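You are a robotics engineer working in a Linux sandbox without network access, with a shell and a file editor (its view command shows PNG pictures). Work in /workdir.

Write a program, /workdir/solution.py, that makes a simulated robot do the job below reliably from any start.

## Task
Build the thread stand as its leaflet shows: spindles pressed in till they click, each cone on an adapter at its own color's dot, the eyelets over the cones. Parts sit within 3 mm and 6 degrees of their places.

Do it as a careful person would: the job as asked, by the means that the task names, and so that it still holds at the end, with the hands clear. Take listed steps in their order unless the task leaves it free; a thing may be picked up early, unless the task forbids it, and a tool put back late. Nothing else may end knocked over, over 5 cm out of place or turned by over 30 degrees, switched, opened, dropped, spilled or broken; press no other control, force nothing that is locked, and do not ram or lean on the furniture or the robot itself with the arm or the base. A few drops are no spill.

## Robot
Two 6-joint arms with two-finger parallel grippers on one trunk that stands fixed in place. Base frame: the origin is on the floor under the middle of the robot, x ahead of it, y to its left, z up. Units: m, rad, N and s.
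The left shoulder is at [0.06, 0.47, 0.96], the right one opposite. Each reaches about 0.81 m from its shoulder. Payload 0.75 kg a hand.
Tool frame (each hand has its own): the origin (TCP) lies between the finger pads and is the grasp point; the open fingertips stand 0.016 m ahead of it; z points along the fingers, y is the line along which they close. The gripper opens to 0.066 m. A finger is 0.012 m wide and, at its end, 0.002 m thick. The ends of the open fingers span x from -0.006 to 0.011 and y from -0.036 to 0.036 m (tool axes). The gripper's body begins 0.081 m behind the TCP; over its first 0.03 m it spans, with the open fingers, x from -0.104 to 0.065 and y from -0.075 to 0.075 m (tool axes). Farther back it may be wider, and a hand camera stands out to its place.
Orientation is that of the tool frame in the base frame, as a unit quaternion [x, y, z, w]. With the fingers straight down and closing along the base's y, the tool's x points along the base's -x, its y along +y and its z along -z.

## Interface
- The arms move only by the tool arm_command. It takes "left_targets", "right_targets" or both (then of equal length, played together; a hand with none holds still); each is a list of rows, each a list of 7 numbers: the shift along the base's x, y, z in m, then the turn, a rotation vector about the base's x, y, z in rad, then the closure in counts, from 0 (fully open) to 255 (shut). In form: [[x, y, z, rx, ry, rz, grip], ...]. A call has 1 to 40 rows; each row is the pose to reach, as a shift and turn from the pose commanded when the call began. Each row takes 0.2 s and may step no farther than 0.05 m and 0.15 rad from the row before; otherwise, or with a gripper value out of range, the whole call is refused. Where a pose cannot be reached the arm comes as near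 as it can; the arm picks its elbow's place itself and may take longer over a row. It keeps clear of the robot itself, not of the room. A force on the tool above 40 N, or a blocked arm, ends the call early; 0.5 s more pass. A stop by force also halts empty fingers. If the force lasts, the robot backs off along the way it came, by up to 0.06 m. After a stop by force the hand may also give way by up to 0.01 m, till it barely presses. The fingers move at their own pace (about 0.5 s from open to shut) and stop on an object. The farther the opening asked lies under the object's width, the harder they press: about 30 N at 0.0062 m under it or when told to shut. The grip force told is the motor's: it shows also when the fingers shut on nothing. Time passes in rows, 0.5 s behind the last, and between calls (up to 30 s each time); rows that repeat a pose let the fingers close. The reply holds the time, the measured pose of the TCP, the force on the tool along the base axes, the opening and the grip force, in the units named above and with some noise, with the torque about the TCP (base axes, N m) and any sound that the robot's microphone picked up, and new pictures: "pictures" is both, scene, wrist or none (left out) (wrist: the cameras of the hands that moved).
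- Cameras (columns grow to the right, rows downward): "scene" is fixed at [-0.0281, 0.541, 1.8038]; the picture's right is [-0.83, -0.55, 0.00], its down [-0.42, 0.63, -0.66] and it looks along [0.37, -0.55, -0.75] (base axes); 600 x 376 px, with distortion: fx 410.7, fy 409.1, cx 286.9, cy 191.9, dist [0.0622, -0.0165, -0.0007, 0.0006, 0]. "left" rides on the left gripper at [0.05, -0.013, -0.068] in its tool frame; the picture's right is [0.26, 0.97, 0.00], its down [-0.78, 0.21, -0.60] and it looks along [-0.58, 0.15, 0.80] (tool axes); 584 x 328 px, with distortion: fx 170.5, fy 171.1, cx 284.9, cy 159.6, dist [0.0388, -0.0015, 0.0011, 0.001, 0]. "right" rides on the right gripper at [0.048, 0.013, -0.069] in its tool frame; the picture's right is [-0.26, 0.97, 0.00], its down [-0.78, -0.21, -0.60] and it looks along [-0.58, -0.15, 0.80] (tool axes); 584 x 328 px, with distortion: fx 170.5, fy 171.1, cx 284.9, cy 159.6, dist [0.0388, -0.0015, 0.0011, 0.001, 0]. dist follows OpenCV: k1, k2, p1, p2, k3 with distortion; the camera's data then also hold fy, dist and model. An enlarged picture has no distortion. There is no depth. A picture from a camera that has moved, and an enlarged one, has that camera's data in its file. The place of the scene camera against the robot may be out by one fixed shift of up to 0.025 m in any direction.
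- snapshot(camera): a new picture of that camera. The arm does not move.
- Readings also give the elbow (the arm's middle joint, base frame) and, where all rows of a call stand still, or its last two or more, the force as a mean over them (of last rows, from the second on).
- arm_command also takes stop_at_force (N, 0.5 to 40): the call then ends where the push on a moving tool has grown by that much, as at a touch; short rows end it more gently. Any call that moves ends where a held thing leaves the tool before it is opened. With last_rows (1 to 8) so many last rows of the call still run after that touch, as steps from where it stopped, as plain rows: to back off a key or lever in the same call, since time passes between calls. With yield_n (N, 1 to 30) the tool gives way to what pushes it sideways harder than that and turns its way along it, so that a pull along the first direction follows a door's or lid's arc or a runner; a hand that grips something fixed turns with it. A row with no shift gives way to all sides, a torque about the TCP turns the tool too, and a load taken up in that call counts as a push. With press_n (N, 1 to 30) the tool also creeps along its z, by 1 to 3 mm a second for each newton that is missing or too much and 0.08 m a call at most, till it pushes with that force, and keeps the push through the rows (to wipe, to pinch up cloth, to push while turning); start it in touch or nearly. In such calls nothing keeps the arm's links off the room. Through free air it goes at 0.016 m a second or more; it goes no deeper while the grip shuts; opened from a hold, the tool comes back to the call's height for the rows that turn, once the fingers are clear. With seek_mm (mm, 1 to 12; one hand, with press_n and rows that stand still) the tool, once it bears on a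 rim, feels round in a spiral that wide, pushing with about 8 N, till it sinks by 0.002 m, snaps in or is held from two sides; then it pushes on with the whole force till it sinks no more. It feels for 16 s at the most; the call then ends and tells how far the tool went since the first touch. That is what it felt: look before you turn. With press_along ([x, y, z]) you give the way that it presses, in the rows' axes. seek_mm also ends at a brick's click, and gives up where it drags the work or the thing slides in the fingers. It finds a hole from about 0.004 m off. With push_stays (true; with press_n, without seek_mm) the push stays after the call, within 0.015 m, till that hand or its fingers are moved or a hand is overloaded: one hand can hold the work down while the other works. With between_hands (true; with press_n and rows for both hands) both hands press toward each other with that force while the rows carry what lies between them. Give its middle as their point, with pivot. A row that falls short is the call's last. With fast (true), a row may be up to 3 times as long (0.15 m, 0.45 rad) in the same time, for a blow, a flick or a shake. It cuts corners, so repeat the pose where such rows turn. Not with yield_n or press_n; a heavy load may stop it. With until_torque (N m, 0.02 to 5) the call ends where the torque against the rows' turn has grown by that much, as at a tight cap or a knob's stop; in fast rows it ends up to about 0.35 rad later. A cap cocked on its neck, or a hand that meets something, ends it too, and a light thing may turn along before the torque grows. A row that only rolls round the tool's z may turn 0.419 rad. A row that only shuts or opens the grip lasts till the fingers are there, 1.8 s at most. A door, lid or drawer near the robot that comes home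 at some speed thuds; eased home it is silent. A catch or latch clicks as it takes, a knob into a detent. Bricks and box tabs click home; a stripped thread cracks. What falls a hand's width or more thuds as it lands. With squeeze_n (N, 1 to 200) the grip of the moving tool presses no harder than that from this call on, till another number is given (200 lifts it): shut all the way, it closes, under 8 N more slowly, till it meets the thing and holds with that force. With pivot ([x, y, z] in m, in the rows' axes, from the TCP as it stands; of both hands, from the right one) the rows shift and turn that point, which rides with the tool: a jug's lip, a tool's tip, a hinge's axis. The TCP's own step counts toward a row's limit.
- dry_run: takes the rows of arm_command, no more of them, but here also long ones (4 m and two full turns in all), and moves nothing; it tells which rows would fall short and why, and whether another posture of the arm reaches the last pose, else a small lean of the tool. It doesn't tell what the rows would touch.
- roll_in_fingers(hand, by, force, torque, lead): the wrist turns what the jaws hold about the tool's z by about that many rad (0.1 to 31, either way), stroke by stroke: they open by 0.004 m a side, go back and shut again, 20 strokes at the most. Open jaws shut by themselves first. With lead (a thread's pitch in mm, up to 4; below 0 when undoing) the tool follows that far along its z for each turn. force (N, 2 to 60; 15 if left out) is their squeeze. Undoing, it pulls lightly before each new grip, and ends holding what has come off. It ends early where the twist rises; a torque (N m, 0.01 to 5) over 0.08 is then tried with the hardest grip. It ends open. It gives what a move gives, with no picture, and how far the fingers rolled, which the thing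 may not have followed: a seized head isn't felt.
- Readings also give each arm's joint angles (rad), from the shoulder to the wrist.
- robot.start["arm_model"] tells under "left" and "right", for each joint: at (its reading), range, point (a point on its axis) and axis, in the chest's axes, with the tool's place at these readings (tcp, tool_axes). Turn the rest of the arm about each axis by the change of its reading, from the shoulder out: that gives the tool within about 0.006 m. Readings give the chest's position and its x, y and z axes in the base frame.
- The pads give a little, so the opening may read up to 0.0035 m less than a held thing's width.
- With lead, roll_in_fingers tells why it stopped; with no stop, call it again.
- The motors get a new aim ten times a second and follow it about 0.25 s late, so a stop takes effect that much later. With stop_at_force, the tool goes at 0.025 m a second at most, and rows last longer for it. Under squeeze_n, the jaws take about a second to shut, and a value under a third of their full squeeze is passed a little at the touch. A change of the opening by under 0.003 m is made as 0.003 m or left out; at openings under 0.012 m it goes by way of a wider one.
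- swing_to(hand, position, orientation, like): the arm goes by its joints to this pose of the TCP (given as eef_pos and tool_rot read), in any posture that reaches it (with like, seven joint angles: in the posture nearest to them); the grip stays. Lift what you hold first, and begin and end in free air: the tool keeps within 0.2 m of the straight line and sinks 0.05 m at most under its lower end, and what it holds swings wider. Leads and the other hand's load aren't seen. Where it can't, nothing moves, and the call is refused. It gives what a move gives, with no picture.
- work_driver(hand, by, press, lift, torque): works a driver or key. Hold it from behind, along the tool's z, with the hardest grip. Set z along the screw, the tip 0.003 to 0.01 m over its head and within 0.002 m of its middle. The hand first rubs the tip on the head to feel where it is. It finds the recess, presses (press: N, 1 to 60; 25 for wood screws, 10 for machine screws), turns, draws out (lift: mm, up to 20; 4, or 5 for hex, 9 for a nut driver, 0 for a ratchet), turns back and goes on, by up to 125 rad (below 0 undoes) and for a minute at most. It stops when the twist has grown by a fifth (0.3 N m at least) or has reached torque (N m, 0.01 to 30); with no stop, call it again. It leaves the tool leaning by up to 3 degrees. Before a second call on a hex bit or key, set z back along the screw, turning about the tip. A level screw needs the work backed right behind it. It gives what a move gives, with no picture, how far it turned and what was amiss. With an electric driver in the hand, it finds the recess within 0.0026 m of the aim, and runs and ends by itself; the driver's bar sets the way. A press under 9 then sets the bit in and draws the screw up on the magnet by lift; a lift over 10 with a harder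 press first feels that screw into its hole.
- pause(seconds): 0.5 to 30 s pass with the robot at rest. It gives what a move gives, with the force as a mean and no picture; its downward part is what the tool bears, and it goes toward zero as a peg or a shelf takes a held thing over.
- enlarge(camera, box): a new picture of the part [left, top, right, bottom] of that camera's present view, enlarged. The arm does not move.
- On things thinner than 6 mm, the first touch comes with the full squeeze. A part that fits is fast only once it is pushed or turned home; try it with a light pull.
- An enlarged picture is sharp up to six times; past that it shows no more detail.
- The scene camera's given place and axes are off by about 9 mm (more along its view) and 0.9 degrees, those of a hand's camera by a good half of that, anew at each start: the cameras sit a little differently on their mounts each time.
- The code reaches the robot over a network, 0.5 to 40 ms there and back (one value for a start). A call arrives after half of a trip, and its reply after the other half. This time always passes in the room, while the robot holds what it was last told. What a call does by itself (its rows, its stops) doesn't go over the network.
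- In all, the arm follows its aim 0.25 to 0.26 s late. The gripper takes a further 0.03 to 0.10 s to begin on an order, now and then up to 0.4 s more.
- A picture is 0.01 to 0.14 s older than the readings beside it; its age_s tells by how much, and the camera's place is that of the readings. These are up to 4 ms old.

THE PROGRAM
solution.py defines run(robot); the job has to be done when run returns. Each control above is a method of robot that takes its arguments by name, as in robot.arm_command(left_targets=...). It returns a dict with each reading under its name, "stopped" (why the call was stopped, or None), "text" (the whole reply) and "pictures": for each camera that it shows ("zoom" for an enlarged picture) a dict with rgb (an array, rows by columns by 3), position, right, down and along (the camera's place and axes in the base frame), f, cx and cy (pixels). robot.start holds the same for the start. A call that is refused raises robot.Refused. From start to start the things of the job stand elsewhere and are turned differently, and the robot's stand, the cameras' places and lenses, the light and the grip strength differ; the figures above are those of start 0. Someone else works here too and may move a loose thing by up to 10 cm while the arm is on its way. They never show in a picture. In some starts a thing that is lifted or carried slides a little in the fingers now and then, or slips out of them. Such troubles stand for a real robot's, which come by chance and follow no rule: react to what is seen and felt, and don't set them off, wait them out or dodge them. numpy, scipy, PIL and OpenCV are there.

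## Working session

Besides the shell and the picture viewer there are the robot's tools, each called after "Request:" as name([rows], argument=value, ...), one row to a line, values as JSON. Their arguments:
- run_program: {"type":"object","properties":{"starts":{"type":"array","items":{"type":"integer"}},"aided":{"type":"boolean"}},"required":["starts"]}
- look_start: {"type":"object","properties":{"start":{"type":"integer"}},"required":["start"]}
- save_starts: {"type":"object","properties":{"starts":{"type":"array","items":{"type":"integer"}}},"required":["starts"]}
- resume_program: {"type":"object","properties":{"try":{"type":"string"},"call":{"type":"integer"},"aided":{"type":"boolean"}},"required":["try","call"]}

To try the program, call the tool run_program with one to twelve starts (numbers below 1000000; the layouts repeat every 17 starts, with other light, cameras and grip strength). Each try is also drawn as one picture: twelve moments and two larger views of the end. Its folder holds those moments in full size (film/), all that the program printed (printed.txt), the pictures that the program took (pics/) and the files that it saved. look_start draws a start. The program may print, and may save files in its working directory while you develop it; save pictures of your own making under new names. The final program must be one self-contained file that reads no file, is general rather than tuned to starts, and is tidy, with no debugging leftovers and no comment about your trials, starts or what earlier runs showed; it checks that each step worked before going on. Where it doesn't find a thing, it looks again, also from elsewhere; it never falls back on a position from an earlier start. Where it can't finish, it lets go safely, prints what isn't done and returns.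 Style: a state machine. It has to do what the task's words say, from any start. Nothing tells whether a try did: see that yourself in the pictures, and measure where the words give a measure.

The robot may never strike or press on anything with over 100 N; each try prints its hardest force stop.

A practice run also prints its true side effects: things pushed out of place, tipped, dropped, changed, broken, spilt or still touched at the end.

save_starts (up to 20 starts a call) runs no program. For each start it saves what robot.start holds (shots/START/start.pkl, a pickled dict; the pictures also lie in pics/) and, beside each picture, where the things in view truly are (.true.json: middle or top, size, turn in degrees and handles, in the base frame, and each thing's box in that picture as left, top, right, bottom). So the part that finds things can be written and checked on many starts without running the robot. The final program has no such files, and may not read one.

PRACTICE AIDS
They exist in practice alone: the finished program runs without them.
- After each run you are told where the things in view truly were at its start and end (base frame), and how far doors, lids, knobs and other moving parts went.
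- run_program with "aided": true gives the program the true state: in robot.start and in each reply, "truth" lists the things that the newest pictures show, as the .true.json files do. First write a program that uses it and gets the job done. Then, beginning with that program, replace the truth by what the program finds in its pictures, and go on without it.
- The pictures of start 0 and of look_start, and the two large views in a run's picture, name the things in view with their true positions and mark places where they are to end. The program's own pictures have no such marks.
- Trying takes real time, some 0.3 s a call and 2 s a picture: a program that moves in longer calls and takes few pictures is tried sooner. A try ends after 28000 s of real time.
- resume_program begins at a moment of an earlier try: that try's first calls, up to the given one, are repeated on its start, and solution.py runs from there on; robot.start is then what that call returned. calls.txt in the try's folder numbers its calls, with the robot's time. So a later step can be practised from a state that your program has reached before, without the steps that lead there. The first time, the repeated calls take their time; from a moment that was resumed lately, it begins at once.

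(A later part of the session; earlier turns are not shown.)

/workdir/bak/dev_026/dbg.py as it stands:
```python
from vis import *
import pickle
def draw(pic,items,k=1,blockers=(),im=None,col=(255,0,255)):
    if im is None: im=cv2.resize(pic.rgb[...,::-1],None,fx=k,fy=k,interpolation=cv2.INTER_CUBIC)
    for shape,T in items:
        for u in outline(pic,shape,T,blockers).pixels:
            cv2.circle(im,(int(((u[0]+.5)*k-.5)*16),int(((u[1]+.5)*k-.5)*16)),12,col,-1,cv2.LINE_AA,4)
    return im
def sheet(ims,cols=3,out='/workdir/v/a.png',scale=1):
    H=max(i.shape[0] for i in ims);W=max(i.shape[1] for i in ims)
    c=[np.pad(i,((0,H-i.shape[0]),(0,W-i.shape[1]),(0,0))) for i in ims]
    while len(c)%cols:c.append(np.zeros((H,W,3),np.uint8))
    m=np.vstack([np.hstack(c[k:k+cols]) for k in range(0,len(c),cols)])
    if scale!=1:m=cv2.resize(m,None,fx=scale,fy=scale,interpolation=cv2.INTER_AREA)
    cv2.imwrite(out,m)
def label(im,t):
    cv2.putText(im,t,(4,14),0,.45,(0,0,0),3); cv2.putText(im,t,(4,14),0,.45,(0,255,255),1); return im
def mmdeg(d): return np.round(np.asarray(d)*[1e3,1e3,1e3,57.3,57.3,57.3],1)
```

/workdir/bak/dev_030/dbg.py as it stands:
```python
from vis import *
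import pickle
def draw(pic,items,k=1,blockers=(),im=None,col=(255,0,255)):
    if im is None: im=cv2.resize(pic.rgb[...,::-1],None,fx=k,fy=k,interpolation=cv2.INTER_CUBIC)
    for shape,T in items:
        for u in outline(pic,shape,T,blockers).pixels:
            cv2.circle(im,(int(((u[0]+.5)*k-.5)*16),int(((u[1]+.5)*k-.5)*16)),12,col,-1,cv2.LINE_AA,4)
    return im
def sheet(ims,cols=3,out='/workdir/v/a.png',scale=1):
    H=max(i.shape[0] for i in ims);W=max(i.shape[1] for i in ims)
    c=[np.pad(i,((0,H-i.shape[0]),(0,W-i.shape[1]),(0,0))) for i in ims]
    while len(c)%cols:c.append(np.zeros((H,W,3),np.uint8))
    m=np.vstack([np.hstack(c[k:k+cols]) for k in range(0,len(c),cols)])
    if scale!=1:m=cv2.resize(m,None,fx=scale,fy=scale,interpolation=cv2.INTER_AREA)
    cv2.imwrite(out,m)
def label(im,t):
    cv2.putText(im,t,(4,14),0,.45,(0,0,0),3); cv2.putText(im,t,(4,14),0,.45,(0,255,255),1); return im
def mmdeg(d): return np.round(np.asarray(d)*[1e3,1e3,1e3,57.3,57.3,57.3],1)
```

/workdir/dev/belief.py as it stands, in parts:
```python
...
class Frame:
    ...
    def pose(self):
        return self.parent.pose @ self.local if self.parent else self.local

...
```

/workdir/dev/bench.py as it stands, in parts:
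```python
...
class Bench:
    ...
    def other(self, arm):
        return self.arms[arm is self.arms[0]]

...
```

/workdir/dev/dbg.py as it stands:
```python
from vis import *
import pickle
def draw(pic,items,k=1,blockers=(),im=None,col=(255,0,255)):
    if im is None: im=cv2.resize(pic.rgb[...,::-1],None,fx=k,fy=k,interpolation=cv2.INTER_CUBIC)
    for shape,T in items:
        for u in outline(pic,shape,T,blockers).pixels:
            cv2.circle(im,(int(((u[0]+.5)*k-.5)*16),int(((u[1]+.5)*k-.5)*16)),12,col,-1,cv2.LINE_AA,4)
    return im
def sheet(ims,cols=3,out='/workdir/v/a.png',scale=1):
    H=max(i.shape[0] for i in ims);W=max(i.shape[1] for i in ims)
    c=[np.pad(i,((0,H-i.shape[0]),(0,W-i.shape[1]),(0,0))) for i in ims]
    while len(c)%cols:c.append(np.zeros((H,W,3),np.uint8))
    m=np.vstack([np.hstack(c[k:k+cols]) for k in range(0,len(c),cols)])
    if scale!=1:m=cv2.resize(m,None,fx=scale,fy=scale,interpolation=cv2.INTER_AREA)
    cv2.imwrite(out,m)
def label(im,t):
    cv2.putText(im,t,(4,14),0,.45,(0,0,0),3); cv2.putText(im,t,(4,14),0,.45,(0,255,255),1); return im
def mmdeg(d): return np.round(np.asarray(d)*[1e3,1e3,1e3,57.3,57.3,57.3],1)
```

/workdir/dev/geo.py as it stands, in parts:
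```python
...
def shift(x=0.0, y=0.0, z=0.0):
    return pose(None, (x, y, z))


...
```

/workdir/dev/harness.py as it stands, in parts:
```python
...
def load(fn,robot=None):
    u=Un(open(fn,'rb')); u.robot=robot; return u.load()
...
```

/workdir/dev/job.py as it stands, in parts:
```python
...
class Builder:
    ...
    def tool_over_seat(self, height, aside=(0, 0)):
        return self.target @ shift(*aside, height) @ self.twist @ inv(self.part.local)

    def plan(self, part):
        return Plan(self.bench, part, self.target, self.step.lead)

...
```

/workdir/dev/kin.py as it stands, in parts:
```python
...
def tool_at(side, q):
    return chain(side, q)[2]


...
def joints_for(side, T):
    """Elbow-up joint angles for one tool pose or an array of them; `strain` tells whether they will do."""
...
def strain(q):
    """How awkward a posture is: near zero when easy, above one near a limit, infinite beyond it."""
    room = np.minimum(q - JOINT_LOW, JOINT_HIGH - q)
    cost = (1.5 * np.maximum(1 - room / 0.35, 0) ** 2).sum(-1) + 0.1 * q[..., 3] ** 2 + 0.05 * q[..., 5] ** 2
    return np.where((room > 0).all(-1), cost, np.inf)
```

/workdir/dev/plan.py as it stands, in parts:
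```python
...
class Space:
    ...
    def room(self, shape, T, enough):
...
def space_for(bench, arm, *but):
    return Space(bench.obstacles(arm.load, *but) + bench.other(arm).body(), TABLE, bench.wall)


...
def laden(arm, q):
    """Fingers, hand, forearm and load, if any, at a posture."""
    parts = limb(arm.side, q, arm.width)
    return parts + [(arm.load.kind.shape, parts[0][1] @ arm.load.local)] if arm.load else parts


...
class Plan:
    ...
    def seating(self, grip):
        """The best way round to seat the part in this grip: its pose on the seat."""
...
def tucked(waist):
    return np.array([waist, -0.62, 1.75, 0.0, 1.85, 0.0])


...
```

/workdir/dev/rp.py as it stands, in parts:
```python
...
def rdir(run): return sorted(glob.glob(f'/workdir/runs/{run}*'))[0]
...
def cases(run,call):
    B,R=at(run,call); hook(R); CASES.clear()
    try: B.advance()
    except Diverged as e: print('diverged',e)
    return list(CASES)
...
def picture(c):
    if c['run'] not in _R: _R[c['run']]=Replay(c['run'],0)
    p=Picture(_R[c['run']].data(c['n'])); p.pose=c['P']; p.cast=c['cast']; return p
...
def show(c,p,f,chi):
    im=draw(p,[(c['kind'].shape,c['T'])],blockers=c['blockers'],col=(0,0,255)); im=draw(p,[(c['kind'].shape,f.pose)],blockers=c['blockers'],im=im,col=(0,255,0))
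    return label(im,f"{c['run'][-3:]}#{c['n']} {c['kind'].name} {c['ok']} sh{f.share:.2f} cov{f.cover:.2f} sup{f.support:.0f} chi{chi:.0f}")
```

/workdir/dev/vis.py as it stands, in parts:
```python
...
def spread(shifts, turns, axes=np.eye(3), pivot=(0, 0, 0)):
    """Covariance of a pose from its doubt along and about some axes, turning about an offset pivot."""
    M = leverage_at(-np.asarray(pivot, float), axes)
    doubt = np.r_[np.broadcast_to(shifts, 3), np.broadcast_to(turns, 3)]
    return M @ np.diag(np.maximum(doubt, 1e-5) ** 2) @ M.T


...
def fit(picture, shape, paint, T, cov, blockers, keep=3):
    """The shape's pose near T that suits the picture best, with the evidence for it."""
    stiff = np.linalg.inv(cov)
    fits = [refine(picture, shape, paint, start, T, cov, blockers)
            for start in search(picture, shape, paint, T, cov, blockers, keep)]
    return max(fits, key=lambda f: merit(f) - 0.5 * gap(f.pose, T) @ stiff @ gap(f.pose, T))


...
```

```bash
cd /workdir/runs; for r in 033_start182 033_start185 033_start189 033_start213 033_start175 033_start195 032_start187 032_start199; do echo == $r; awk '/== call .* PRESS_HOME mast/{p=1} /== call .* PICK bar/{p=0} /== call .* PRESS_HOME bar/{p=1} p' $r/log.txt | grep -E "sight|push|== call|sink" | cut -c1-130 | grep -v NEXT_STEP; done
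```

```text
== 033_start182
== call 520 PRESS_HOME mast done 12 wall 1055 cpu 134
      sink 15 moved [  0.3   0.2 -14.    0.    0.1   0.2]
      sink 10 moved [-0.4  0.1 -9.5  0.1 -0.1  0.1]
      push 6.0 sank 3.9 click False
== call 526 CHECK_SEAT mast done 12 wall 1073 cpu 134
      sight right h-0.9 miss[ 0.13 -0.14] tilt[0.1 0.3 1.4] sd1.00
      sight scene h-0.6 miss[ 0.21 -0.11] tilt[0.2 0.2 0.9] sd0.63
== call 551 PRESS_HOME bar done 13 wall 1115 cpu 139
      sink 10 moved [ 0.2  0.3 -9.1  0.1 -0.1  0.1]
      push 5.0 sank 0.2 click False
      sight right h0.2 miss[-1.92  0.34] tilt[-0.  -0.   0.6] sd0.33
== call 557 CHECK_SEAT bar done 13 wall 1131 cpu 140
      sight right h0.1 miss[-0.21  0.07] tilt[-0.  -1.6  0.7] sd0.38
== call 558 FINISH  done 14 wall 1132 cpu 140
== 033_start185
== call 604 PRESS_HOME mast done 12 wall 1322 cpu 198
      sink 15 moved [ -0.2  -0.1 -14.4   0.   -0.2   0.1]
      sink 11 moved [ 0.3  0.1 -9.1 -0.1 -0.2  0.1]
      sink 2 moved [ 0.5  0.3 -0.1  0.  -0.2  0. ]
      push 6.0 sank 0.1 click False
      sight right h1.9 miss[ 2.49 -0.75] tilt[-0.3 -1.7 -0.6] sd4.81
      push 12.0 sank 0.2 click False
      sight right h1.9 miss[ 2.69 -0.92] tilt[-0.3 -1.7 -0.5] sd4.85
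      push 18.0 sank 4.2 click False
      sight right h1.8 miss[ 2.65 -1.15] tilt[-0.3 -1.8 -0.4] sd4.89
      push 24.0 sank 10.1 click False
== call 617 CHECK_SEAT mast done 12 wall 1360 cpu 198
      sight right h-0.4 miss[-0.01 -0.05] tilt[0.1 0.4 0.8] sd0.47
== call 648 PRESS_HOME bar done 13 wall 1409 cpu 206
      sink 10 moved [ 0.5 -0.  -9.3  0.  -0.1 -0. ]
      sink 1 moved [-0.3 -0.3  0.   0.1 -0.  -0. ]
      push 5.0 sank 0.1 click False
      sight right h1.6 miss[-1.91  0.42] tilt[-0.4  1.3  0.1] sd0.40
      push 10.0 sank 0.0 click False
      sight right h1.5 miss[-1.76  0.3 ] tilt[ 0.7 -0.6  0.2] sd0.39
      push 16.0 sank 0.1 click False
      sight right h0.5 miss[-3.71 -0.01] tilt[ 0.4 -0.  -0.3] sd0.39
== call 659 CHECK_SEAT bar done 13 wall 1436 cpu 207
      sight right h0.6 miss[-0.15 -0.07] tilt[ 0.1 -1.5 -0.2] sd0.45
== call 660 FINISH  done 14 wall 1437 cpu 207
== 033_start189
== call 550 PRESS_HOME mast done 12 wall 1233 cpu 199
      sink 15 moved [ -0.1  -0.2 -14.5   0.   -0.1  -0.1]
      sink 10 moved [ 0.2 -0.1 -7.1  0.  -0.1  0.2]
      sink 2 moved [-0.   0.  -4.1 -0.1  0.1 -0. ]
      push 6.0 sank 0.4 click False
      sight right h-1.1 miss[-0.1   0.25] tilt[0.1 0.2 0.3] sd1.00
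== call 558 CHECK_SEAT mast done 12 wall 1257 cpu 199
      sight right h-0.4 miss[-0.04 -0.06] tilt[0.1 0.3 1.3] sd0.47
== call 584 PRESS_HOME bar done 13 wall 1302 cpu 205
      sink 10 moved [-0.3 -0.7 -9.4  0.1 -0.1  0. ]
      push 5.0 sank -0.6 click False
      sight right h1.6 miss[-2.53 -1.06] tilt[0.2 0.2 0.3] sd0.36
      push 10.0 sank 0.3 click False
      sight right h1.4 miss[-1.89 -0.65] tilt[0.1 0.1 0.4] sd0.31
      push 16.0 sank 0.3 click False
      sight right h1.2 miss[-1.36 -0.53] tilt[ 0.4 -0.2  0.2] sd0.30
      push 22.0 sank 0.2 click False
      sight right h1.3 miss[-2.33 -0.5 ] tilt[ 0.2 -1.   0.4] sd0.31
== call 596 CHECK_SEAT bar done 13 wall 1331 cpu 207
      sight right h0.2 miss[-0.27 -0.14] tilt[-0.4 -2.  -0.1] sd0.41
== call 597 FINISH  done 14 wall 1332 cpu 207
== 033_start213
== call 591 PRESS_HOME mast done 12 wall 1262 cpu 198
      sink 15 moved [ -0.2   0.2 -14.8   0.1  -0.    0.1]
      sink 8 moved [-0.2  0.  -5.9  0.1 -0.1  0.1]
      sink 2 moved [ 0.5  0.2 -1.4 -0.1 -0.   0.1]
      push 6.0 sank -0.0 click False
      sight right h0.0 miss[-0.08  0.12] tilt[-0.1  0.1 -0.1] sd1.29
== call 599 CHECK_SEAT mast done 12 wall 1282 cpu 198
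      sight right h-0.7 miss[0.07 0.01] tilt[0.  0.4 3.2] sd0.77
== call 629 PRESS_HOME bar done 13 wall 1328 cpu 204
      sink 10 moved [ 0.5  0.3 -8.9  0.1 -0.1  0. ]
      sink 1 moved [-0.3 -0.3 -0.1 -0.1 -0.1 -0. ]
      push 5.0 sank -0.0 click False
      sight right h1.3 miss[-1.69  0.97] tilt[-0.3 -0.6  0.6] sd0.33
      push 10.0 sank -0.2 click False
      sight right h1.5 miss[-2.67  0.99] tilt[-0.2 -0.4  0.8] sd0.29
      push 16.0 sank 0.0 click False
      sight right h1.6 miss[-3.23  0.93] tilt[-0.1 -0.6  0.7] sd0.29
      push 22.0 sank 0.4 click False
      sight right h1.4 miss[-3.69  0.82] tilt[-0.1 -1.5  0.7] sd0.28
== call 642 CHECK_SEAT bar done 13 wall 1361 cpu 205
      sight right h0.8 miss[-0.16 -0.15] tilt[-0.3 -2.4  0.2] sd0.39
== call 643 FINISH  done 14 wall 1362 cpu 205
== 033_start175
== call 526 PRESS_HOME mast done 12 wall 1156 cpu 172
      sink 15 moved [  0.3  -0.1 -15.4  -0.1   0.1  -0. ]
      sink 9 moved [ 0.4  0.  -9.3 -0.1 -0.1 -0. ]
      push 6.0 sank 1.0 click False
      sight right h-0.8 miss[-0.69 -0.01] tilt[0.1 0.  0.4] sd1.91
== call 533 CHECK_SEAT mast done 12 wall 1174 cpu 172
      sight right h-0.5 miss[-0.03 -0.02] tilt[0.2 0.3 0.9] sd1.79
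      sight scene h-0.7 miss[-0.    0.03] tilt[0.3 0.4 0.8] sd0.80
== call 558 PRESS_HOME bar done 13 wall 1211 cpu 178
      sink 10 moved [-0.1 -0.2 -8.9  0.1 -0.  -0.1]
      push 5.0 sank 0.1 click False
      sight right h1.1 miss[-0.77 -0.08] tilt[-0.1 -0.   0.4] sd0.30
      push 10.0 sank 0.2 click False
      sight right h1.2 miss[-1.62 -0.05] tilt[-0.1 -0.   0.1] sd0.28
      push 16.0 sank 0.2 click False
      sight right h1.2 miss[-1.66 -0.29] tilt[ 0.1 -0.2 -0.1] sd0.27
      push 22.0 sank 0.5 click False
      sight right h1.2 miss[-1.82 -0.36] tilt[ 0.1 -1.8  0.1] sd0.28
== call 570 CHECK_SEAT bar done 13 wall 1237 cpu 179
      sight right h0.4 miss[0.04 0.05] tilt[-0.  -1.5  0.3] sd0.39
== call 571 FINISH  done 14 wall 1238 cpu 179
== 033_start195
== call 526 PRESS_HOME mast done 12 wall 1041 cpu 138
      sink 15 moved [  0.1   0.2 -15.5   0.    0.1  -0. ]
      sink 9 moved [-0.  -0.1 -8.6  0.1 -0.   0. ]
      push 6.0 sank -0.0 click False
      sight right h0.9 miss[ 0.04 -0.35] tilt[ 0.1 -0.1 -0.7] sd1.35
== call 533 CHECK_SEAT mast done 12 wall 1056 cpu 138
      sight right h0.2 miss[-0.06  0.22] tilt[ 0.1  0.4 -0.7] sd0.65
== call 555 PRESS_HOME bar done 13 wall 1095 cpu 144
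      sink 12 moved [  0.5   0.2 -11.6   0.1  -0.   -0. ]
      push 5.0 sank -0.6 click False
      sight right h0.7 miss[-1.48 -0.72] tilt[-0.8  0.4  4.3] sd0.55
== call 561 CHECK_SEAT bar done 13 wall 1108 cpu 144
      sight right h-0.0 miss[-0.02  0.02] tilt[-0.1 -0.9  3.2] sd1.33
      sight scene h0.0 miss[0.02 0.01] tilt[ 0.2 -1.5  0.3] sd0.37
== call 563 FINISH  done 14 wall 1110 cpu 145
== 032_start187
== call 493 PRESS_HOME mast done 12 wall 818 cpu 105
      sink 15 moved [  0.2   0.2 -14.   -0.   -0.3   0.3]
      sink 11 moved [ -0.   -0.2 -10.    0.    0.    0. ]
      push 6.0 sank 1.3 click False
      sight right h-0.4 miss[0.04 0.2 ] tilt[-0.   0.2  0.1] sd1.06
== call 500 CHECK_SEAT mast done 12 wall 839 cpu 106
      sight right h-0.5 miss[-0.12  0.15] tilt[0.1 0.2 0.8] sd0.74
== call 530 PRESS_HOME bar done 13 wall 888 cpu 111
      sink 10 moved [-0.7  0.  -9.3 -0.1  0.  -0.1]
      push 5.0 sank 0.0 click False
      sight right h-0.0 miss[-2.11 -0.18] tilt[-0.3  0.3 -0.1] sd0.39
== call 536 CHECK_SEAT bar done 13 wall 903 cpu 112
      sight right h0.1 miss[ 0.08 -0.18] tilt[ 0.3 -1.6 -0.6] sd0.44
== call 537 FINISH  done 14 wall 904 cpu 112
== 032_start199
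== call 645 PRESS_HOME mast done 12 wall 1218 cpu 126
      sink 15 moved [  0.1  -0.1 -14.2  -0.1   0.   -0.1]
      sink 12 moved [-0.2  0.1 -6.8  0.  -0.4  0.3]
      sink 5 moved [ 0.9  0.4  0.6 -0.2 -0.8  0.2]
      push 6.0 sank 0.7 click False
      sight right h4.7 miss[-0.81 -1.71] tilt[-0.5  0.6  0.5] sd4.47
      push 12.0 sank -0.7 click False
      sight right h5.5 miss[ 0.12 -1.91] tilt[-0.6 -0.1  0.2] sd4.53
      push 18.0 sank 0.5 click False
      sight right h4.9 miss[-0.31 -1.86] tilt[-0.6  0.   0.5] sd4.54
      push 24.0 sank 0.0 click False
      sight right h4.9 miss[-0.26 -2.01] tilt[-0.6  0.   0.5] sd4.55
== call 659 CHECK_SEAT mast done 12 wall 1272 cpu 127
      sight right h1.0 miss[ 0.02 -0.  ] tilt[-0.2  1.3 -0.6] sd3.32
      sight scene h-2.9 miss[ 0.01 -0.05] tilt[-0.4  1.2  0. ] sd1.52
      sight right h-2.2 miss[0.   0.09] tilt[-0.4  1.1  0.2] sd1.07
      sight scene h-2.3 miss[ 0.01 -0.03] tilt[-0.3  0.9  0.1] sd0.93
== call 685 PRESS_HOME bar done 13 wall 1323 cpu 132
      sink 11 moved [  0.3   0.8 -10.4  -0.   -0.1   0.1]
      push 5.0 sank -0.0 click False
      sight right h1.2 miss[-1.26  0.63] tilt[ 0.   0.3 -0.1] sd0.32
      push 10.0 sank 0.1 click False
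      sight right h1.4 miss[-2.11  0.45] tilt[ 0.1 -0.3  0. ] sd0.30
      push 16.0 sank 0.1 click False
      sight right h1.4 miss[-2.61  0.18] tilt[ 0.3 -0.7 -0. ] sd0.28
      push 22.0 sank 0.1 click False
      sight right h1.4 miss[-2.7   0.13] tilt[ 0.3 -1.2 -0. ] sd0.30
== call 697 CHECK_SEAT bar done 13 wall 1365 cpu 133
      sight right h0.1 miss[-0.13 -0.22] tilt[-0.1 -1.9 -0.4] sd0.39
== call 698 FINISH  done 14 wall 1366 cpu 133
```

```bash
cd /workdir/dev; cat rp.py; ls /workdir/runs/033_start213/st | tail -5; ls /workdir/runs/033_start213/pics | tail; cat > t3.py <<'E'
import glob,sys
from harness import *
for r in sorted(glob.glob('/workdir/runs/033*')+glob.glob('/workdir/runs/032*')):
    try: b=load(sorted(glob.glob(r+'/st/*zend*'))[-1])
    except Exception as e: print(r,e); continue
    if not b.steps[-1].part: continue
    B=inv(b.bench.one('base').pose)
    print(r[-12:],'mast',mmdeg(gap(B@b.steps[-2].part.pose,b.steps[-2].seat)),'bar',mmdeg(gap(B@b.steps[-1].part.pose,b.steps[-2].seat@b.steps[-1].seat)))
E
python t3.py
```

```text
"""offline replay of recorded runs: replay(run,call) -> builder positioned at the state that holds that call"""
from harness import *
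import harness,json
class Diverged(Exception): pass
class Replay(Rec):
    def __init__(s,d,n):
        s.d=d; s.n=n; s.Refused=Diverged
        s.calls={int(l.split()[0]):l.split()[3] for l in open(d+'/calls.txt') if l[0].isdigit()}
        pics=sorted((f for f in glob.glob(d+'/pics/*.png') if '/000_' not in f),key=lambda f:int(f.split('/')[-1].split('_')[0]))
        s.pics=dict(zip([k for k,v in s.calls.items() if v!='arm_command'],pics))
        s.moves={m[0]:m for m in pickle.load(open(d+'/moves.pkl','rb'))[0]}
        s.lines={int(m[1]):(float(m[2])*1e-3,m[3]) for l in open(d+'/log.txt') if (m:=re.match(r'#(\d+) \w \d+ rows.* w(\S+) (.*)',l))}
    def data(s,n):
        f=s.pics[n]; return dict(json.load(open(f[:-4]+'.json')),rgb=cv2.imread(f)[...,::-1])
    def arm_command(s,**k):
        s.n+=1
        if s.n not in s.moves: raise Diverged(s.n)
        m=s.moves[s.n]; w,t=s.lines[s.n]
        return {m[1]+'_joint angles':m[3],m[1]+'_grip_width':w,m[1]+'_eef_pos':m[4],'stopped':m[6],'text':t.strip()}
    def snapshot(s,camera,box=None):
        s.n+=1
        if s.n not in s.pics: raise Diverged(s.n)
        return {'pictures':{camera:s.data(s.n),'zoom':s.data(s.n)}}
    enlarge=snapshot
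def rdir(run): return sorted(glob.glob(f'/workdir/runs/{run}*'))[0]
def states(run):
    out={}
    for f in sorted(glob.glob(rdir(run)+'/st/*.pkl'),key=os.path.getmtime): out[int(f.split('/')[-1][:4])]=f
    return out
def at(run,call):
    S=states(run); n=max(k for k in S if k<call); R=Replay(rdir(run),n); return load(S[n],R),R
CASES=[]
def hook(R):
    def measure(s,picture,thing,blockers,seen=None):
        picture.pose=s.pose; H,doubt=s.belief.relation(thing,s); doubt=1.5*doubt+thing.kind.model_doubt; T=thing.pose; P=s.pose
        f=M0(s,picture,thing,blockers,seen)
        if seen is None and picture.width<700: CASES.append(dict(run=R.d,n=R.n,cam=s.name,P=P,cast=picture.cast.copy(),kind=thing.kind,T=T,doubt=doubt,blockers=[b for b in blockers],ok=bool(f),on=type(thing.parent).__name__))
        return f
    Camera.measure=measure
M0=Camera.measure
def cases(run,call):
    B,R=at(run,call); hook(R); CASES.clear()
    try: B.advance()
    except Diverged as e: print('diverged',e)
    return list(CASES)
_R={}
def picture(c):
    if c['run'] not in _R: _R[c['run']]=Replay(c['run'],0)
    p=Picture(_R[c['run']].data(c['n'])); p.pose=c['P']; p.cast=c['cast']; return p
def refit(c,p=None,k=1):
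    p=p or picture(c); f=fit(p,c['kind'].shape,c['kind'].paint,c['T'],c['doubt']*k,c['blockers']); d=gap(f.pose,c['T'])
    return p,f,d@np.linalg.solve(c['doubt']*k,d)
def show(c,p,f,chi):
    im=draw(p,[(c['kind'].shape,c['T'])],blockers=c['blockers'],col=(0,0,255)); im=draw(p,[(c['kind'].shape,f.pose)],blockers=c['blockers'],im=im,col=(0,255,0))
    return label(im,f"{c['run'][-3:]}#{c['n']} {c['kind'].name} {c['ok']} sh{f.share:.2f} cov{f.cover:.2f} sup{f.support:.0f} chi{chi:.0f}")
0629_PRESS_HOME.pkl
0642_CHECK_SEAT.pkl
0643_FINISH.pkl
0643_NEXT_STEP.pkl
0644_zend.pkl
675_right.json
675_right.png
677_right.json
677_right.png
679_right.json
679_right.png
681_right.json
681_right.png
686_zoom.json
686_zoom.png
032_start187 mast [-0.1  0.1 -0.  -0.  -1.   0.5] bar [-2.6  0.2 -0.  -0.  -1.   0.5]
032_start190 mast [ 0.1 -0.  -0.  -0.1  0.2 -2.2] bar [ 0.6  0.2 -0.  -0.1  0.2 -2.2]
032_start195 mast [-0.1 -0.1 -0.   0.   0.  -0.3] bar [-0.  -0.2 -0.   0.   0.  -0.3]
032_start197 mast [ 0.2  0.   0.1 -0.1  0.1  0.7] bar [ 0.3  0.2  0.1 -0.1  0.1  0.7]
032_start198 mast [-0.1 -0.1  0.1 -0.2 -0.1  0.2] bar [-0.3  0.4  0.  -0.2 -0.1  0.2]
032_start199 mast [-0.  -0.2 -0.   0.1 -0.5 -0. ] bar [-1.2 -0.4 -0.   0.1 -0.5 -0. ]
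032_start200 mast [ 0.1  0.  -0.  -0.   0.   1.3] bar [ 0.1  0.1 -0.  -0.   0.   1.3]
032_start203 mast [-0.1 -0.1 -0.   0.2  0.1 -0.2] bar [ 0.2 -0.6 -0.   0.2  0.1 -0.2]
033_start175 mast [ 0.1  0.1  0.  -0.2  0.3 -1. ] bar [ 0.7  0.5  0.  -0.2  0.3 -1. ]
033_start182 mast [ 0.1 -0.   0.  -0.2 -1.1 -0.6] bar [-2.7  0.5  0.  -0.2 -1.1 -0.6]
033_start185 mast [-0.   0.2 -0.1 -0.1 -1.1 -1.2] bar [-2.8  0.4 -0.1 -0.1 -1.1 -1.2]
033_start189 mast [-0.  -0.1  0.  -0.3 -0.8 -1. ] bar [-2.1  0.6  0.  -0.3 -0.8 -1. ]
033_start195 mast [ 0.1  0.  -0.  -0.  -0.   0.2] bar [ 0.   0.1 -0.  -0.  -0.   0.2]
033_start200 mast [ 0.  -0.   0.   0.1  0.3  1.5] bar [ 0.7 -0.1  0.   0.1  0.3  1.5]
033_start205 mast [ 0.1  0.   0.  -0.2  0.2  0.4] bar [ 0.7  0.5  0.  -0.2  0.2  0.4]
033_start208 mast [ 0.1 -0.1 -0.  -0.3 -0.4 -1.9] bar [-0.8  0.7 -0.  -0.3 -0.4 -1.9]
033_start213 mast [ 0.1  0.1  0.  -0.1 -0.6  0. ] bar [-1.4  0.2  0.  -0.1 -0.6  0. ]
```

```bash
cd /workdir/dev; cat > t4.py <<'E'
from rp import *
run,call=sys.argv[1],int(sys.argv[2])
cs=[c for c in cases(run,call) if c['kind'].name=='mast']
ims=[]
for c in cs:
    p=picture(c); cov=c['doubt']+spread(3*MM,2*DEG)
    f=fit(p,c['kind'].shape,c['kind'].sheen,c['T'],cov,c['blockers']); d=gap(f.pose,c['T'])
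    sd=np.sqrt(np.diag(np.linalg.inv(f.info+np.linalg.inv(cov))))
    print(c['n'],c['cam'],c['ok'],f'sh{f.share:.2f} cov{f.cover:.2f} sup{f.support:.0f}',mmdeg(d),'sd',mmdeg(sd))
    if c['cam']=='scene' and len(ims)<2 or c['cam']!='scene' and len(ims) in (2,3) : ims.append(show(c,p,f,0))
cv2.imwrite('/workdir/v/a.png',sheet(ims,2))
E
grep -n "def sheet" -A6 dbg.py; python t4.py 033_start200 520 | head -60
```

```text
9:def sheet(ims,cols=3,out='/workdir/v/a.png',scale=1):
10-    H=max(i.shape[0] for i in ims);W=max(i.shape[1] for i in ims)
11-    c=[np.pad(i,((0,H-i.shape[0]),(0,W-i.shape[1]),(0,0))) for i in ims]
12-    while len(c)%cols:c.append(np.zeros((H,W,3),np.uint8))
13-    m=np.vstack([np.hstack(c[k:k+cols]) for k in range(0,len(c),cols)])
14-    if scale!=1:m=cv2.resize(m,None,fx=scale,fy=scale,interpolation=cv2.INTER_AREA)
15-    cv2.imwrite(out,m)
line_up: the mast does not go on
520 right True sh0.83 cov0.87 sup190 [-0.2  0.   0.2  0.   0.2 -0.1] sd [0.7 0.1 0.2 0.1 0.4 0.7]
520 right True sh0.79 cov0.88 sup195 [-0.2 -0.1  3.6  0.   0.2 -0.1] sd [0.7 0.1 0.4 0.1 0.4 0.8]
520 right True sh0.83 cov0.87 sup191 [-0.2 -0.1 14.2  0.   0.2 -0.1] sd [0.7 0.1 0.2 0.1 0.4 0.8]
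520 right True sh0.83 cov0.87 sup191 [-0.2 -0.1 21.1  0.   0.2 -0.1] sd [0.7 0.1 0.2 0.1 0.4 0.8]
520 right True sh0.68 cov0.87 sup170 [-0.3 -0.3 12.1  0.   0.2 -0.7] sd [0.8 0.1 0.2 0.1 0.5 0.8]
520 right True sh0.83 cov0.87 sup191 [-0.2  0.   0.2  0.   0.2 -0.1] sd [0.7 0.1 0.2 0.1 0.4 0.8]
520 right True sh0.83 cov0.87 sup190 [-0.2  0.   0.2  0.   0.2 -0.1] sd [0.7 0.1 0.2 0.1 0.4 0.8]
520 right True sh0.83 cov0.87 sup190 [-0.2  0.   0.2  0.   0.2 -0.1] sd [0.7 0.1 0.2 0.1 0.4 0.8]
522 scene False sh0.80 cov0.92 sup156 [ 1.4 -0.2 -0.1 -0.3 -0.8 13.8] sd [1.  2.4 1.9 0.7 0.3 0.3]
523 right True sh0.84 cov0.87 sup192 [-0.  0. -0.  0.  0. -0.] sd [0.7 0.1 0.2 0.1 0.4 0.7]
525 right True sh0.85 cov0.88 sup195 [ 0.4  0.  -0.   0.  -0.2  0. ] sd [0.7 0.1 0.2 0.1 0.4 0.7]
527 right True sh0.85 cov0.87 sup194 [-0.1  0.  -0.   0.   0.1 -0.1] sd [0.7 0.1 0.2 0.1 0.4 0.7]
529 right True sh0.82 cov0.86 sup186 [-0.2 -0.   2.8 -0.   0.1 -0.1] sd [0.7 0.1 0.3 0.1 0.4 0.7]
531 right True sh0.86 cov0.85 sup200 [-2.6 -0.2  1.  -0.2  2.1  0.2] sd [0.7 0.1 0.2 0.1 0.4 0.7]
533 right True sh0.85 cov0.84 sup202 [-2.2 -0.2 -0.3 -0.1  1.8  0.2] sd [0.7 0.1 0.3 0.1 0.4 0.7]
535 right True sh0.84 cov0.82 sup207 [-2.2 -0.3 -0.4 -0.2  1.9  0.4] sd [0.7 0.1 0.3 0.1 0.4 0.7]
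537 right True sh0.82 cov0.82 sup192 [-0.3  0.   2.5  0.   0.4  0.2] sd [0.7 0.1 0.3 0.1 0.4 0.7]
539 right True sh0.84 cov0.85 sup208 [-0.2  0.1 -0.3  0.1  0.2  0.1] sd [0.7 0.1 0.2 0.1 0.4 0.7]
541 right True sh0.84 cov0.83 sup211 [-2.6 -0.2  1.4 -0.2  2.   0.2] sd [0.7 0.1 0.3 0.1 0.4 0.7]
543 right True sh0.81 cov0.84 sup214 [-2.3 -0.5  0.3 -0.4  1.8  0.5] sd [0.7 0.1 0.3 0.1 0.4 0.7]
545 right True sh0.81 cov0.84 sup212 [-2.4 -0.5  1.4 -0.4  2.1  0.5] sd [0.6 0.1 0.3 0.1 0.4 0.7]
547 right True sh0.82 cov0.83 sup216 [-0.5  0.   0.6 -0.   0.6  0.3] sd [0.7 0.1 0.3 0.1 0.4 0.7]
549 right True sh0.81 cov0.83 sup213 [-0.1  0.  -0.3  0.   0.1  0.1] sd [0.7 0.1 0.3 0.1 0.4 0.7]
551 right True sh0.82 cov0.85 sup215 [-0.7  0.   0.2  0.   0.7  0.1] sd [0.6 0.1 0.3 0.1 0.4 0.7]
553 right True sh0.81 cov0.83 sup211 [-0.   0.   0.5  0.   0.1  0.1] sd [0.7 0.1 0.4 0.1 0.4 0.7]
555 right True sh0.79 cov0.85 sup159 [ 0.5  0.1  0.   0.  -0.1  1.1] sd [0.8 0.1 0.4 0.1 0.4 1.2]
557 right True sh0.82 cov0.85 sup215 [-1.5 -0.2  0.1 -0.2  1.2  0. ] sd [0.7 0.1 0.4 0.1 0.4 0.7]
559 right True sh0.82 cov0.83 sup215 [-0.2  0.1  0.2  0.1  0.3  0. ] sd [0.7 0.1 0.3 0.1 0.4 0.7]
561 right True sh0.82 cov0.84 sup214 [-0.1  0.  -0.   0.   0.1  0.1] sd [0.7 0.1 0.3 0.1 0.4 0.7]
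563 right True sh0.77 cov0.85 sup202 [ 0.2 -0.  -5.2  0.   0.   0.1] sd [0.7 0.1 0.6 0.1 0.5 0.7]
565 right True sh0.82 cov0.86 sup213 [-1.8 -0.  -0.2 -0.   1.4 -0.1] sd [0.7 0.1 0.4 0.1 0.4 0.7]
567 right True sh0.79 cov0.86 sup206 [-2.  -0.2 -3.3 -0.2  1.7  0.2] sd [0.7 0.1 0.7 0.1 0.5 0.7]
569 right True sh0.79 cov0.85 sup205 [-1.8 -0.4 -3.9 -0.2  1.6  0.1] sd [0.7 0.1 0.6 0.1 0.5 0.7]
571 right True sh0.77 cov0.83 sup202 [-0.3  0.  -1.   0.   0.4  0.1] sd [0.7 0.1 0.5 0.1 0.5 0.7]
572 scene False sh0.46 cov0.85 sup119 [-1.6  0.8 -1.3  0.2 -0.6  5.5] sd [1.2 2.8 2.3 1.  0.4 0.8]
574 right True sh0.79 cov0.85 sup207 [ 0.2  0.  -1.6  0.  -0.1  0.1] sd [0.7 0.1 0.5 0.1 0.4 0.7]
575 scene False sh0.81 cov0.89 sup206 [ 0.2  0.7 -0.8 -0.2 -0.8 14.5] sd [1.1 2.7 2.1 0.8 0.3 0.3]
577 right True sh0.80 cov0.83 sup209 [-0.2  0.1 -0.1  0.   0.1  0. ] sd [0.7 0.1 0.4 0.1 0.4 0.7]
578 scene False sh0.79 cov0.89 sup201 [ 0.1  0.6 -0.9 -0.1 -0.8 14.4] sd [1.1 2.8 2.2 0.8 0.3 0.3]
580 right True sh0.80 cov0.84 sup210 [-0.1  0.  -0.   0.   0.1  0. ] sd [0.7 0.1 0.4 0.1 0.4 0.7]
582 right True sh0.82 cov0.84 sup165 [-0.2  0.1  0.2  0.   0.5  1.2] sd [0.8 0.1 0.4 0.1 0.4 1.3]
584 right True sh0.81 cov0.84 sup212 [-0.1  0.1  0.1  0.1  0.1  0. ] sd [0.7 0.1 0.4 0.1 0.4 0.7]
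585 scene False sh0.52 cov0.91 sup133 [-1.1  0.9 -0.8 -0.1 -0.7  9.8] sd [1.2 2.9 2.3 0.9 0.4 0.6]
587 right True sh0.77 cov0.86 sup201 [-0.   0.  -4.4  0.   0.1 -0.1] sd [0.7 0.1 0.7 0.1 0.5 0.7]
588 scene False sh0.46 cov0.88 sup119 [-1.9  1.  -1.5  0.2 -0.6  5.7] sd [1.2 3.  2.4 1.  0.4 0.7]
590 right True sh0.82 cov0.84 sup215 [-0.1  0.   0.1  0.   0.1  0. ] sd [0.7 0.1 0.4 0.1 0.4 0.7]
591 scene False sh0.47 cov0.89 sup120 [-1.4  1.1 -1.2 -0.  -0.7  5.5] sd [1.2 3.  2.4 0.9 0.4 0.7]
593 right True sh0.80 cov0.86 sup208 [ 0.1  0.1 -2.   0.1 -0.   0. ] sd [0.7 0.1 0.5 0.1 0.5 0.7]
595 right True sh0.79 cov0.87 sup204 [-0.3  0.2 -2.2  0.2  0.4 -0. ] sd [0.7 0.1 1.5 0.1 0.5 0.7]
597 right True sh0.81 cov0.81 sup209 [ 0.2  0.  -0.3  0.1 -0.1  0. ] sd [0.7 0.1 0.4 0.1 0.4 0.7]
598 scene False sh0.49 cov0.88 sup126 [-1.5  1.4 -1.2 -0.1 -0.6  7.8] sd [1.2 3.1 2.4 1.  0.4 0.6]
600 right True sh0.79 cov0.84 sup203 [ 0.1 -0.  -2.1  0.  -0.1 -0.1] sd [0.7 0.1 1.8 0.1 0.5 0.7]
602 right True sh0.77 cov0.86 sup199 [-0.7 -0.  -3.1 -0.   0.6  0. ] sd [0.7 0.1 0.7 0.1 0.5 0.8]
604 right True sh0.83 cov0.85 sup213 [-1.5 -0.3  0.6 -0.3  1.3  0.1] sd [0.7 0.1 0.5 0.1 0.4 0.7]Traceback (most recent call last):
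  File "/workdir/dev/t4.py", line 11, in <module>
    cv2.imwrite('/workdir/v/a.png',sheet(ims,2))
    ~~~~~~~~~~~^^^^^^^^^^^^^^^^^^^^^^^^^^^^^^^^^
cv2.error: OpenCV(4.12.0) /io/opencv/modules/imgcodecs/src/loadsave.cpp:1146: error: (-215:Assertion failed) !_img.empty() in function 'imwrite'
```

View /workdir/v/a.png

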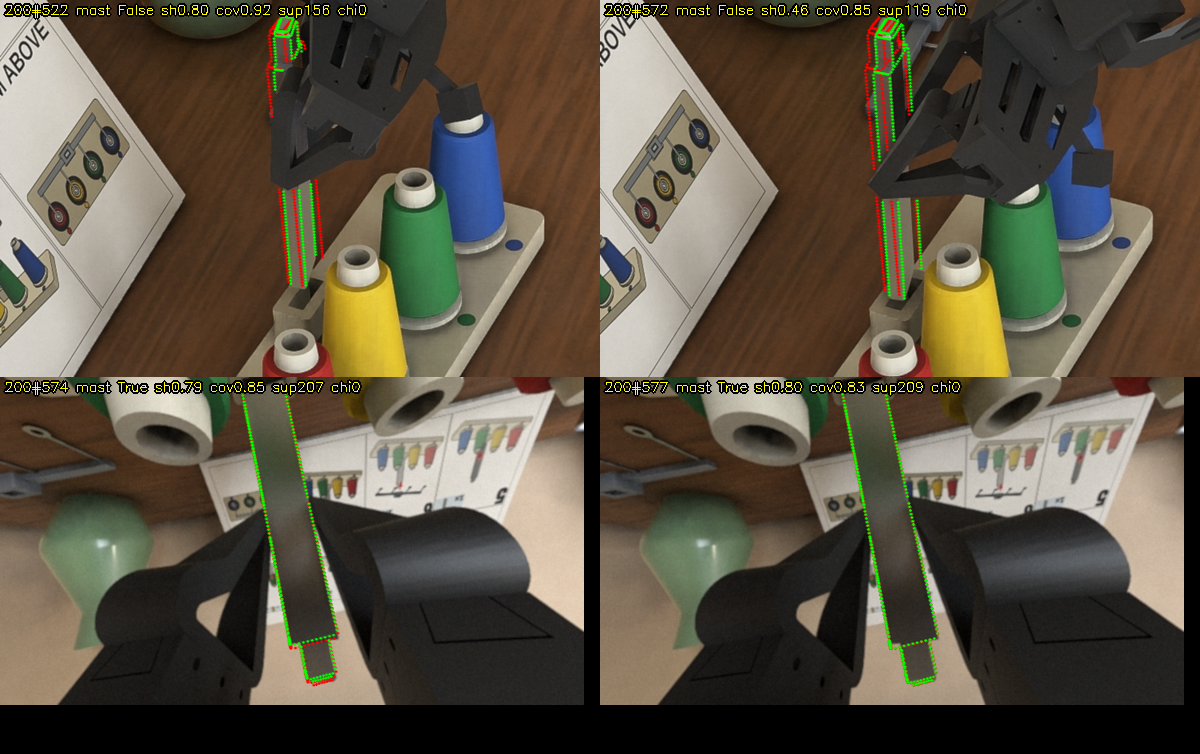

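```bash
cd /workdir/runs/033_start200; awk '/== call 509 PICK/{p=1} /== call 518/{c=1} p{print; if(c&&++n>25) exit}' log.txt | cut -c1-200
```

```text
== call 509 PICK mast done 12 wall 1095 cpu 175
      GRIP right h78 w24/38 l30 c1.3 at [ 0.4  -0.05  0.99] tilt 0
#510 r 32 rows g67  F[-3.  -4.9 -3.2] w48.5  
      travel 2 legs miss [-0.9 -1.7  0.5  0.  -0.1 -0.3] q[ 1.12  0.38  1.17 -0.48  1.34  1.15] off[-0.61  0.39 -0.52  0.55  1.16 -0.51] st[0.99 1.11 1.51 0.4  1.94 0.67]
#511 r 2 rows g108  F[-0.6 -2.  -1.3] w37.5  
   #512 right base sh0.59 cov0.84 sup100 d[ 0.5  0.  -0.2  0.1  0.2 -0.1]
   #512 right blue cone sh0.56 cov0.99 sup57 d[-0.3 -0.3 -0.4 -0.3 -0.1 -0.1]
   #512 right green cone sh0.56 cov0.96 sup42 d[-0.4 -0.2 -0.1 -0.6  0.2  0.4]
   #512 right mast sh0.75 cov0.97 sup130 d[ 0.1  0.   0.6 -0.1 -0.1  0.1]
#513 r 6 rows g108  F[-1.7 -2.2 -2. ] w37.5  
      glide miss [ 0.3 -0.5 -1.6 -0.3  0.1 -0.1]
   #514 right mast sh0.81 cov0.97 sup149 d[-0.2 -0.6  0.1  0.  -0.1 -0. ]
#515 r 7 rows g108  F[ 1.   0.7 -0.5] w37.5  
      glide miss [ 0.4  1.4  0.4  0.2 -0.2  0.4]
#516 r 2 rows g255  F[1.7 2.3 0.1] w23.2  
#517 r 7 rows g255  F[-0.4 -3.5 -2.5] w23.2  
      glide miss [-0.1 -0.1  0.9  0.   0.1 -0.2]
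   #518 right mast sh0.85 cov0.95 sup144 d[-1.1  0.3 -0.5  0.1 -1.  -0.5]
   #518 right mast sh0.85 cov0.95 sup144 d[-0.2  6.7 -3.2  0.1 -1.2 -0.4]
   #518 right mast sh0.81 cov0.95 sup186 d[ 0.7 12.6 -6.6  0.5  1.4 -1.6]
   #518 right mast sh0.68 cov0.95 sup132 d[ 0.6 12.8 -6.1  0.2 -1.  -0.5]
   #518 right mast sh0.57 cov0.81 sup115 d[ 0.6 14.1 -6.9  0.4 -0.3 -0.9]
   #518 right mast sh0.82 cov0.95 sup187 d[-1.  -0.1 -1.   0.5  1.4 -1.6]
   #518 right mast sh0.85 cov0.95 sup144 d[-1.1  0.4 -0.4  0.  -1.2 -0.4]
   #518 right mast sh0.83 cov0.95 sup189 d[ -1.7  -0.2  -1.1  -1.4 -13.4   5. ]
== call 518 LINE_UP mast done 12 wall 1109 cpu 178
#519 r 19 rows g255  F[-0.3 -0.8 -2.5] w23.2  
      travel 2 legs miss [-0.2  0.5 -2.8 -0.3  0.3  0.1] q[ 0.53  0.24  1.4  -0.23  0.99  0.47] off[-0.56  0.34 -0.49  0.42  1.13 -0.45] st[1.   1.05 1.46 0.43 1.84 0.72]
   #520 right mast sh0.83 cov0.87 sup191 d[ 0.   0.1 -0.3  0.2 -0.1  0. ]
   #520 right mast sh0.73 cov0.90 sup181 d[-0.4 -2.3  0.7  0.3 -0.3  0.1]
   #520 right mast sh0.79 cov0.88 sup194 d[ 1.2  8.8 -4.   0.2 -0.1  0.1]
   #520 right mast sh0.76 cov0.88 sup190 d[ 1.8 13.6 -6.2  0.2 -0.2  0.1]
   #520 right mast sh0.66 cov0.88 sup171 d[ 1.5 12.5 -5.8  0.2 -0.6  0.3]
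   #520 right mast sh0.83 cov0.87 sup191 d[ 0.   0.1 -0.3  0.2 -0.1  0.1]
   #520 right mast sh0.76 cov0.88 sup190 d[-0.8 -5.3  2.   0.3 -0.2  0.1]
   #520 right mast sh0.83 cov0.87 sup191 d[ 0.   0.1 -0.3  0.2 -0.1  0.1]
   #521 right base sh0.95 cov0.94 sup73 d[ 0.2  0.1 -0.  -0.  -0.   0. ]
   #522 scene base sh0.76 cov0.98 sup104 d[-0.1 -0.   0.   0.  -0.  -0. ]
   #522 scene mast FAILED
      sight scene h44.5 miss[-0.84 -0.35] tilt[-0.5  0.5  0.1] sd0.61
   #523 right base sh0.96 cov0.95 sup75 d[-0. -0.  0. -0. -0. -0.]
   #523 right mast sh0.84 cov0.87 sup192 d[ 0. -0. -0.  0. -0.  0.]
      sight right h44.5 miss[-0.84 -0.32] tilt[-0.4  0.5  0.1] sd0.43
#524 r 11 rows g255  F[1.4 0.  1.4] w23.2  
      stroke miss [ 0.5 -0.7  0.   0.4 -0.2 -0.2] trim [ 2.83  2.91 -5.51 -3.1   8.55 -1.37]
   #525 right base sh0.91 cov0.92 sup48 d[ 0.   0.  -0.1 -0.   0.  -0. ]
   #525 right mast sh0.85 cov0.88 sup195 d[ 0.1  0.1  0.4 -0.2  0.   0. ]
      sight right h34.9 miss[ 1.24 -0.21] tilt[ 0.3 -0.4 -0. ] sd0.45
#526 r 11 rows g255  F[0.8 0.4 2.3] w23.2  
      stroke miss [ 0.6  0.2  0.3 -0.4 -0.   0.3] trim [ 2.34  1.4  -2.79 -1.5   6.28  1.01]
   #527 right base sh0.89 cov0.95 sup47 d[-0.  -0.1  0.  -0.  -0.  -0. ]
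```

```bash
cd /workdir/dev; cat > t5.py <<'E'
from rp import *
B=load(rdir('033_start213')+'/st/0065_LINE_UP.pkl'); bench=B.bench; arm=B.holder
B.twist=inv(B.target)@B.plan(B.part).seating(arm.grip).choice
goal=joints_for(arm.side,B.tool_over_seat(B.step.lead+HOVER))
print(arm.posture,goal,bench.other(arm).posture, arm.pose[:3,3], tool_at('right',goal)[:3,3])
space=space_for(bench,arm)
def worst(a,b):
    out=[]
    for q in np.linspace(a,b,12):
        parts=laden(arm,q); out.append([min(99,int(space.room(s,T,0.05)*1e3)) for s,T in parts])
    return np.array(out).T
T=arm.pose
up=joints_for('right',shift(z=0.11)@T); gup=joints_for('right',shift(z=0.11)@tool_at('right',goal))
print(up,gup,strain(up),strain(gup))
for a,b in ((arm.posture,goal),(up,gup),(arm.posture,up),(gup,goal),(up,tucked(up[0])),(tucked(goal[0]),gup)): print(worst(a,b)); print()
for t in bench.things: print(t.kind.name,t.middle)
E
python t5.py
```

```text
[ 1.05  0.8   0.79 -0.62  0.63 -2.4 ] [ 0.9   0.56  1.3  -1.12  1.13 -1.48] [ 0.9  -0.61  1.74  0.01  1.85 -0.02] [0.48 0.12 1.02] [ 0.53 -0.13  1.  ]
[ 1.05  0.92  0.2  -0.41  1.04 -2.71] [ 0.9   0.5   1.03 -1.01  1.3  -1.79] inf 0.2621085557118559
[[38 25  9 -2 -7 -7 -7  4 -1  2 21 33]
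 [14 14 15  9  7  5 17 17 10  7 17 27]
 [50 50 50 50 50 50 50 50 50 50 50 50]
 [19 20 13  7 -2 -3 -1  6 -1 -3 11 14]]

[[50 44 37 29 26 24 26 27 35 42 50 50]
 [50 50 50 50 50 50 50 50 50 50 41 44]
 [50 50 50 50 50 50 50 50 50 50 50 50]
 [50 50 28 10  0 -1  6 18 35 50 50 50]]

[[38 35 25 29 33 37 36 39 39 41 48 50]
 [14 18 21 23 28 33 35 39 48 50 50 50]
 [50 50 50 50 50 50 50 50 50 50 50 50]
 [19 20 27 34 34 35 38 50 50 50 50 50]]

[[50 50 50 50 50 50 49 43 39 36 33 33]
 [44 40 36 33 32 28 26 21 23 28 27 27]
 [50 50 50 50 50 50 50 50 50 50 50 50]
 [50 50 50 42 40 40 40 34 27 23 20 14]]

[[50 50 50 50 50 50 50 50 50 50 50 50]
 [50 50 50 50 50 50 50 50 50 50 50 50]
 [50 50 50 50 50 50 50 50 50 50 30 -4]
 [50 50 50 50 50 50 50 50 50 50 50 50]]

[[50 50 50 50 50 50 50 50 50 50 50 50]
 [50 50 50 50 50 50 50 50 50 50 50 44]
 [ 4 27 50 50 50 50 50 50 50 50 50 50]
 [50 50 50 50 50 50 50 50 50 50 50 50]]

base [ 0.55 -0.17  0.93]
rack [0.48 0.13 0.92]
leaflet [ 0.81 -0.19  1.04]
vase [ 0.75 -0.47  1.01]
dish [0.71 0.28 0.93]
red cone [ 0.43 -0.53  0.95]
yellow cone [ 0.54 -0.41  0.95]
green cone [ 0.45 -0.36  0.95]
blue cone [ 0.54 -0.56  0.95]
spool [0.58 0.11 0.93]
bar [ 0.64 -0.44  0.92]
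mast [0.5  0.01 0.99]
spindle [0.48 0.18 0.96]
spindle [0.48 0.12 1.  ]
spindle [ 0.54 -0.07  0.95]
spindle [0.42 0.29 0.92]
adapter [ 0.45 -0.08  0.92]
adapter [ 0.44 -0.16  0.92]
adapter [ 0.44 -0.21  0.92]
adapter [ 0.46 -0.28  0.92]
thimble [0.64 0.03 0.92]
```

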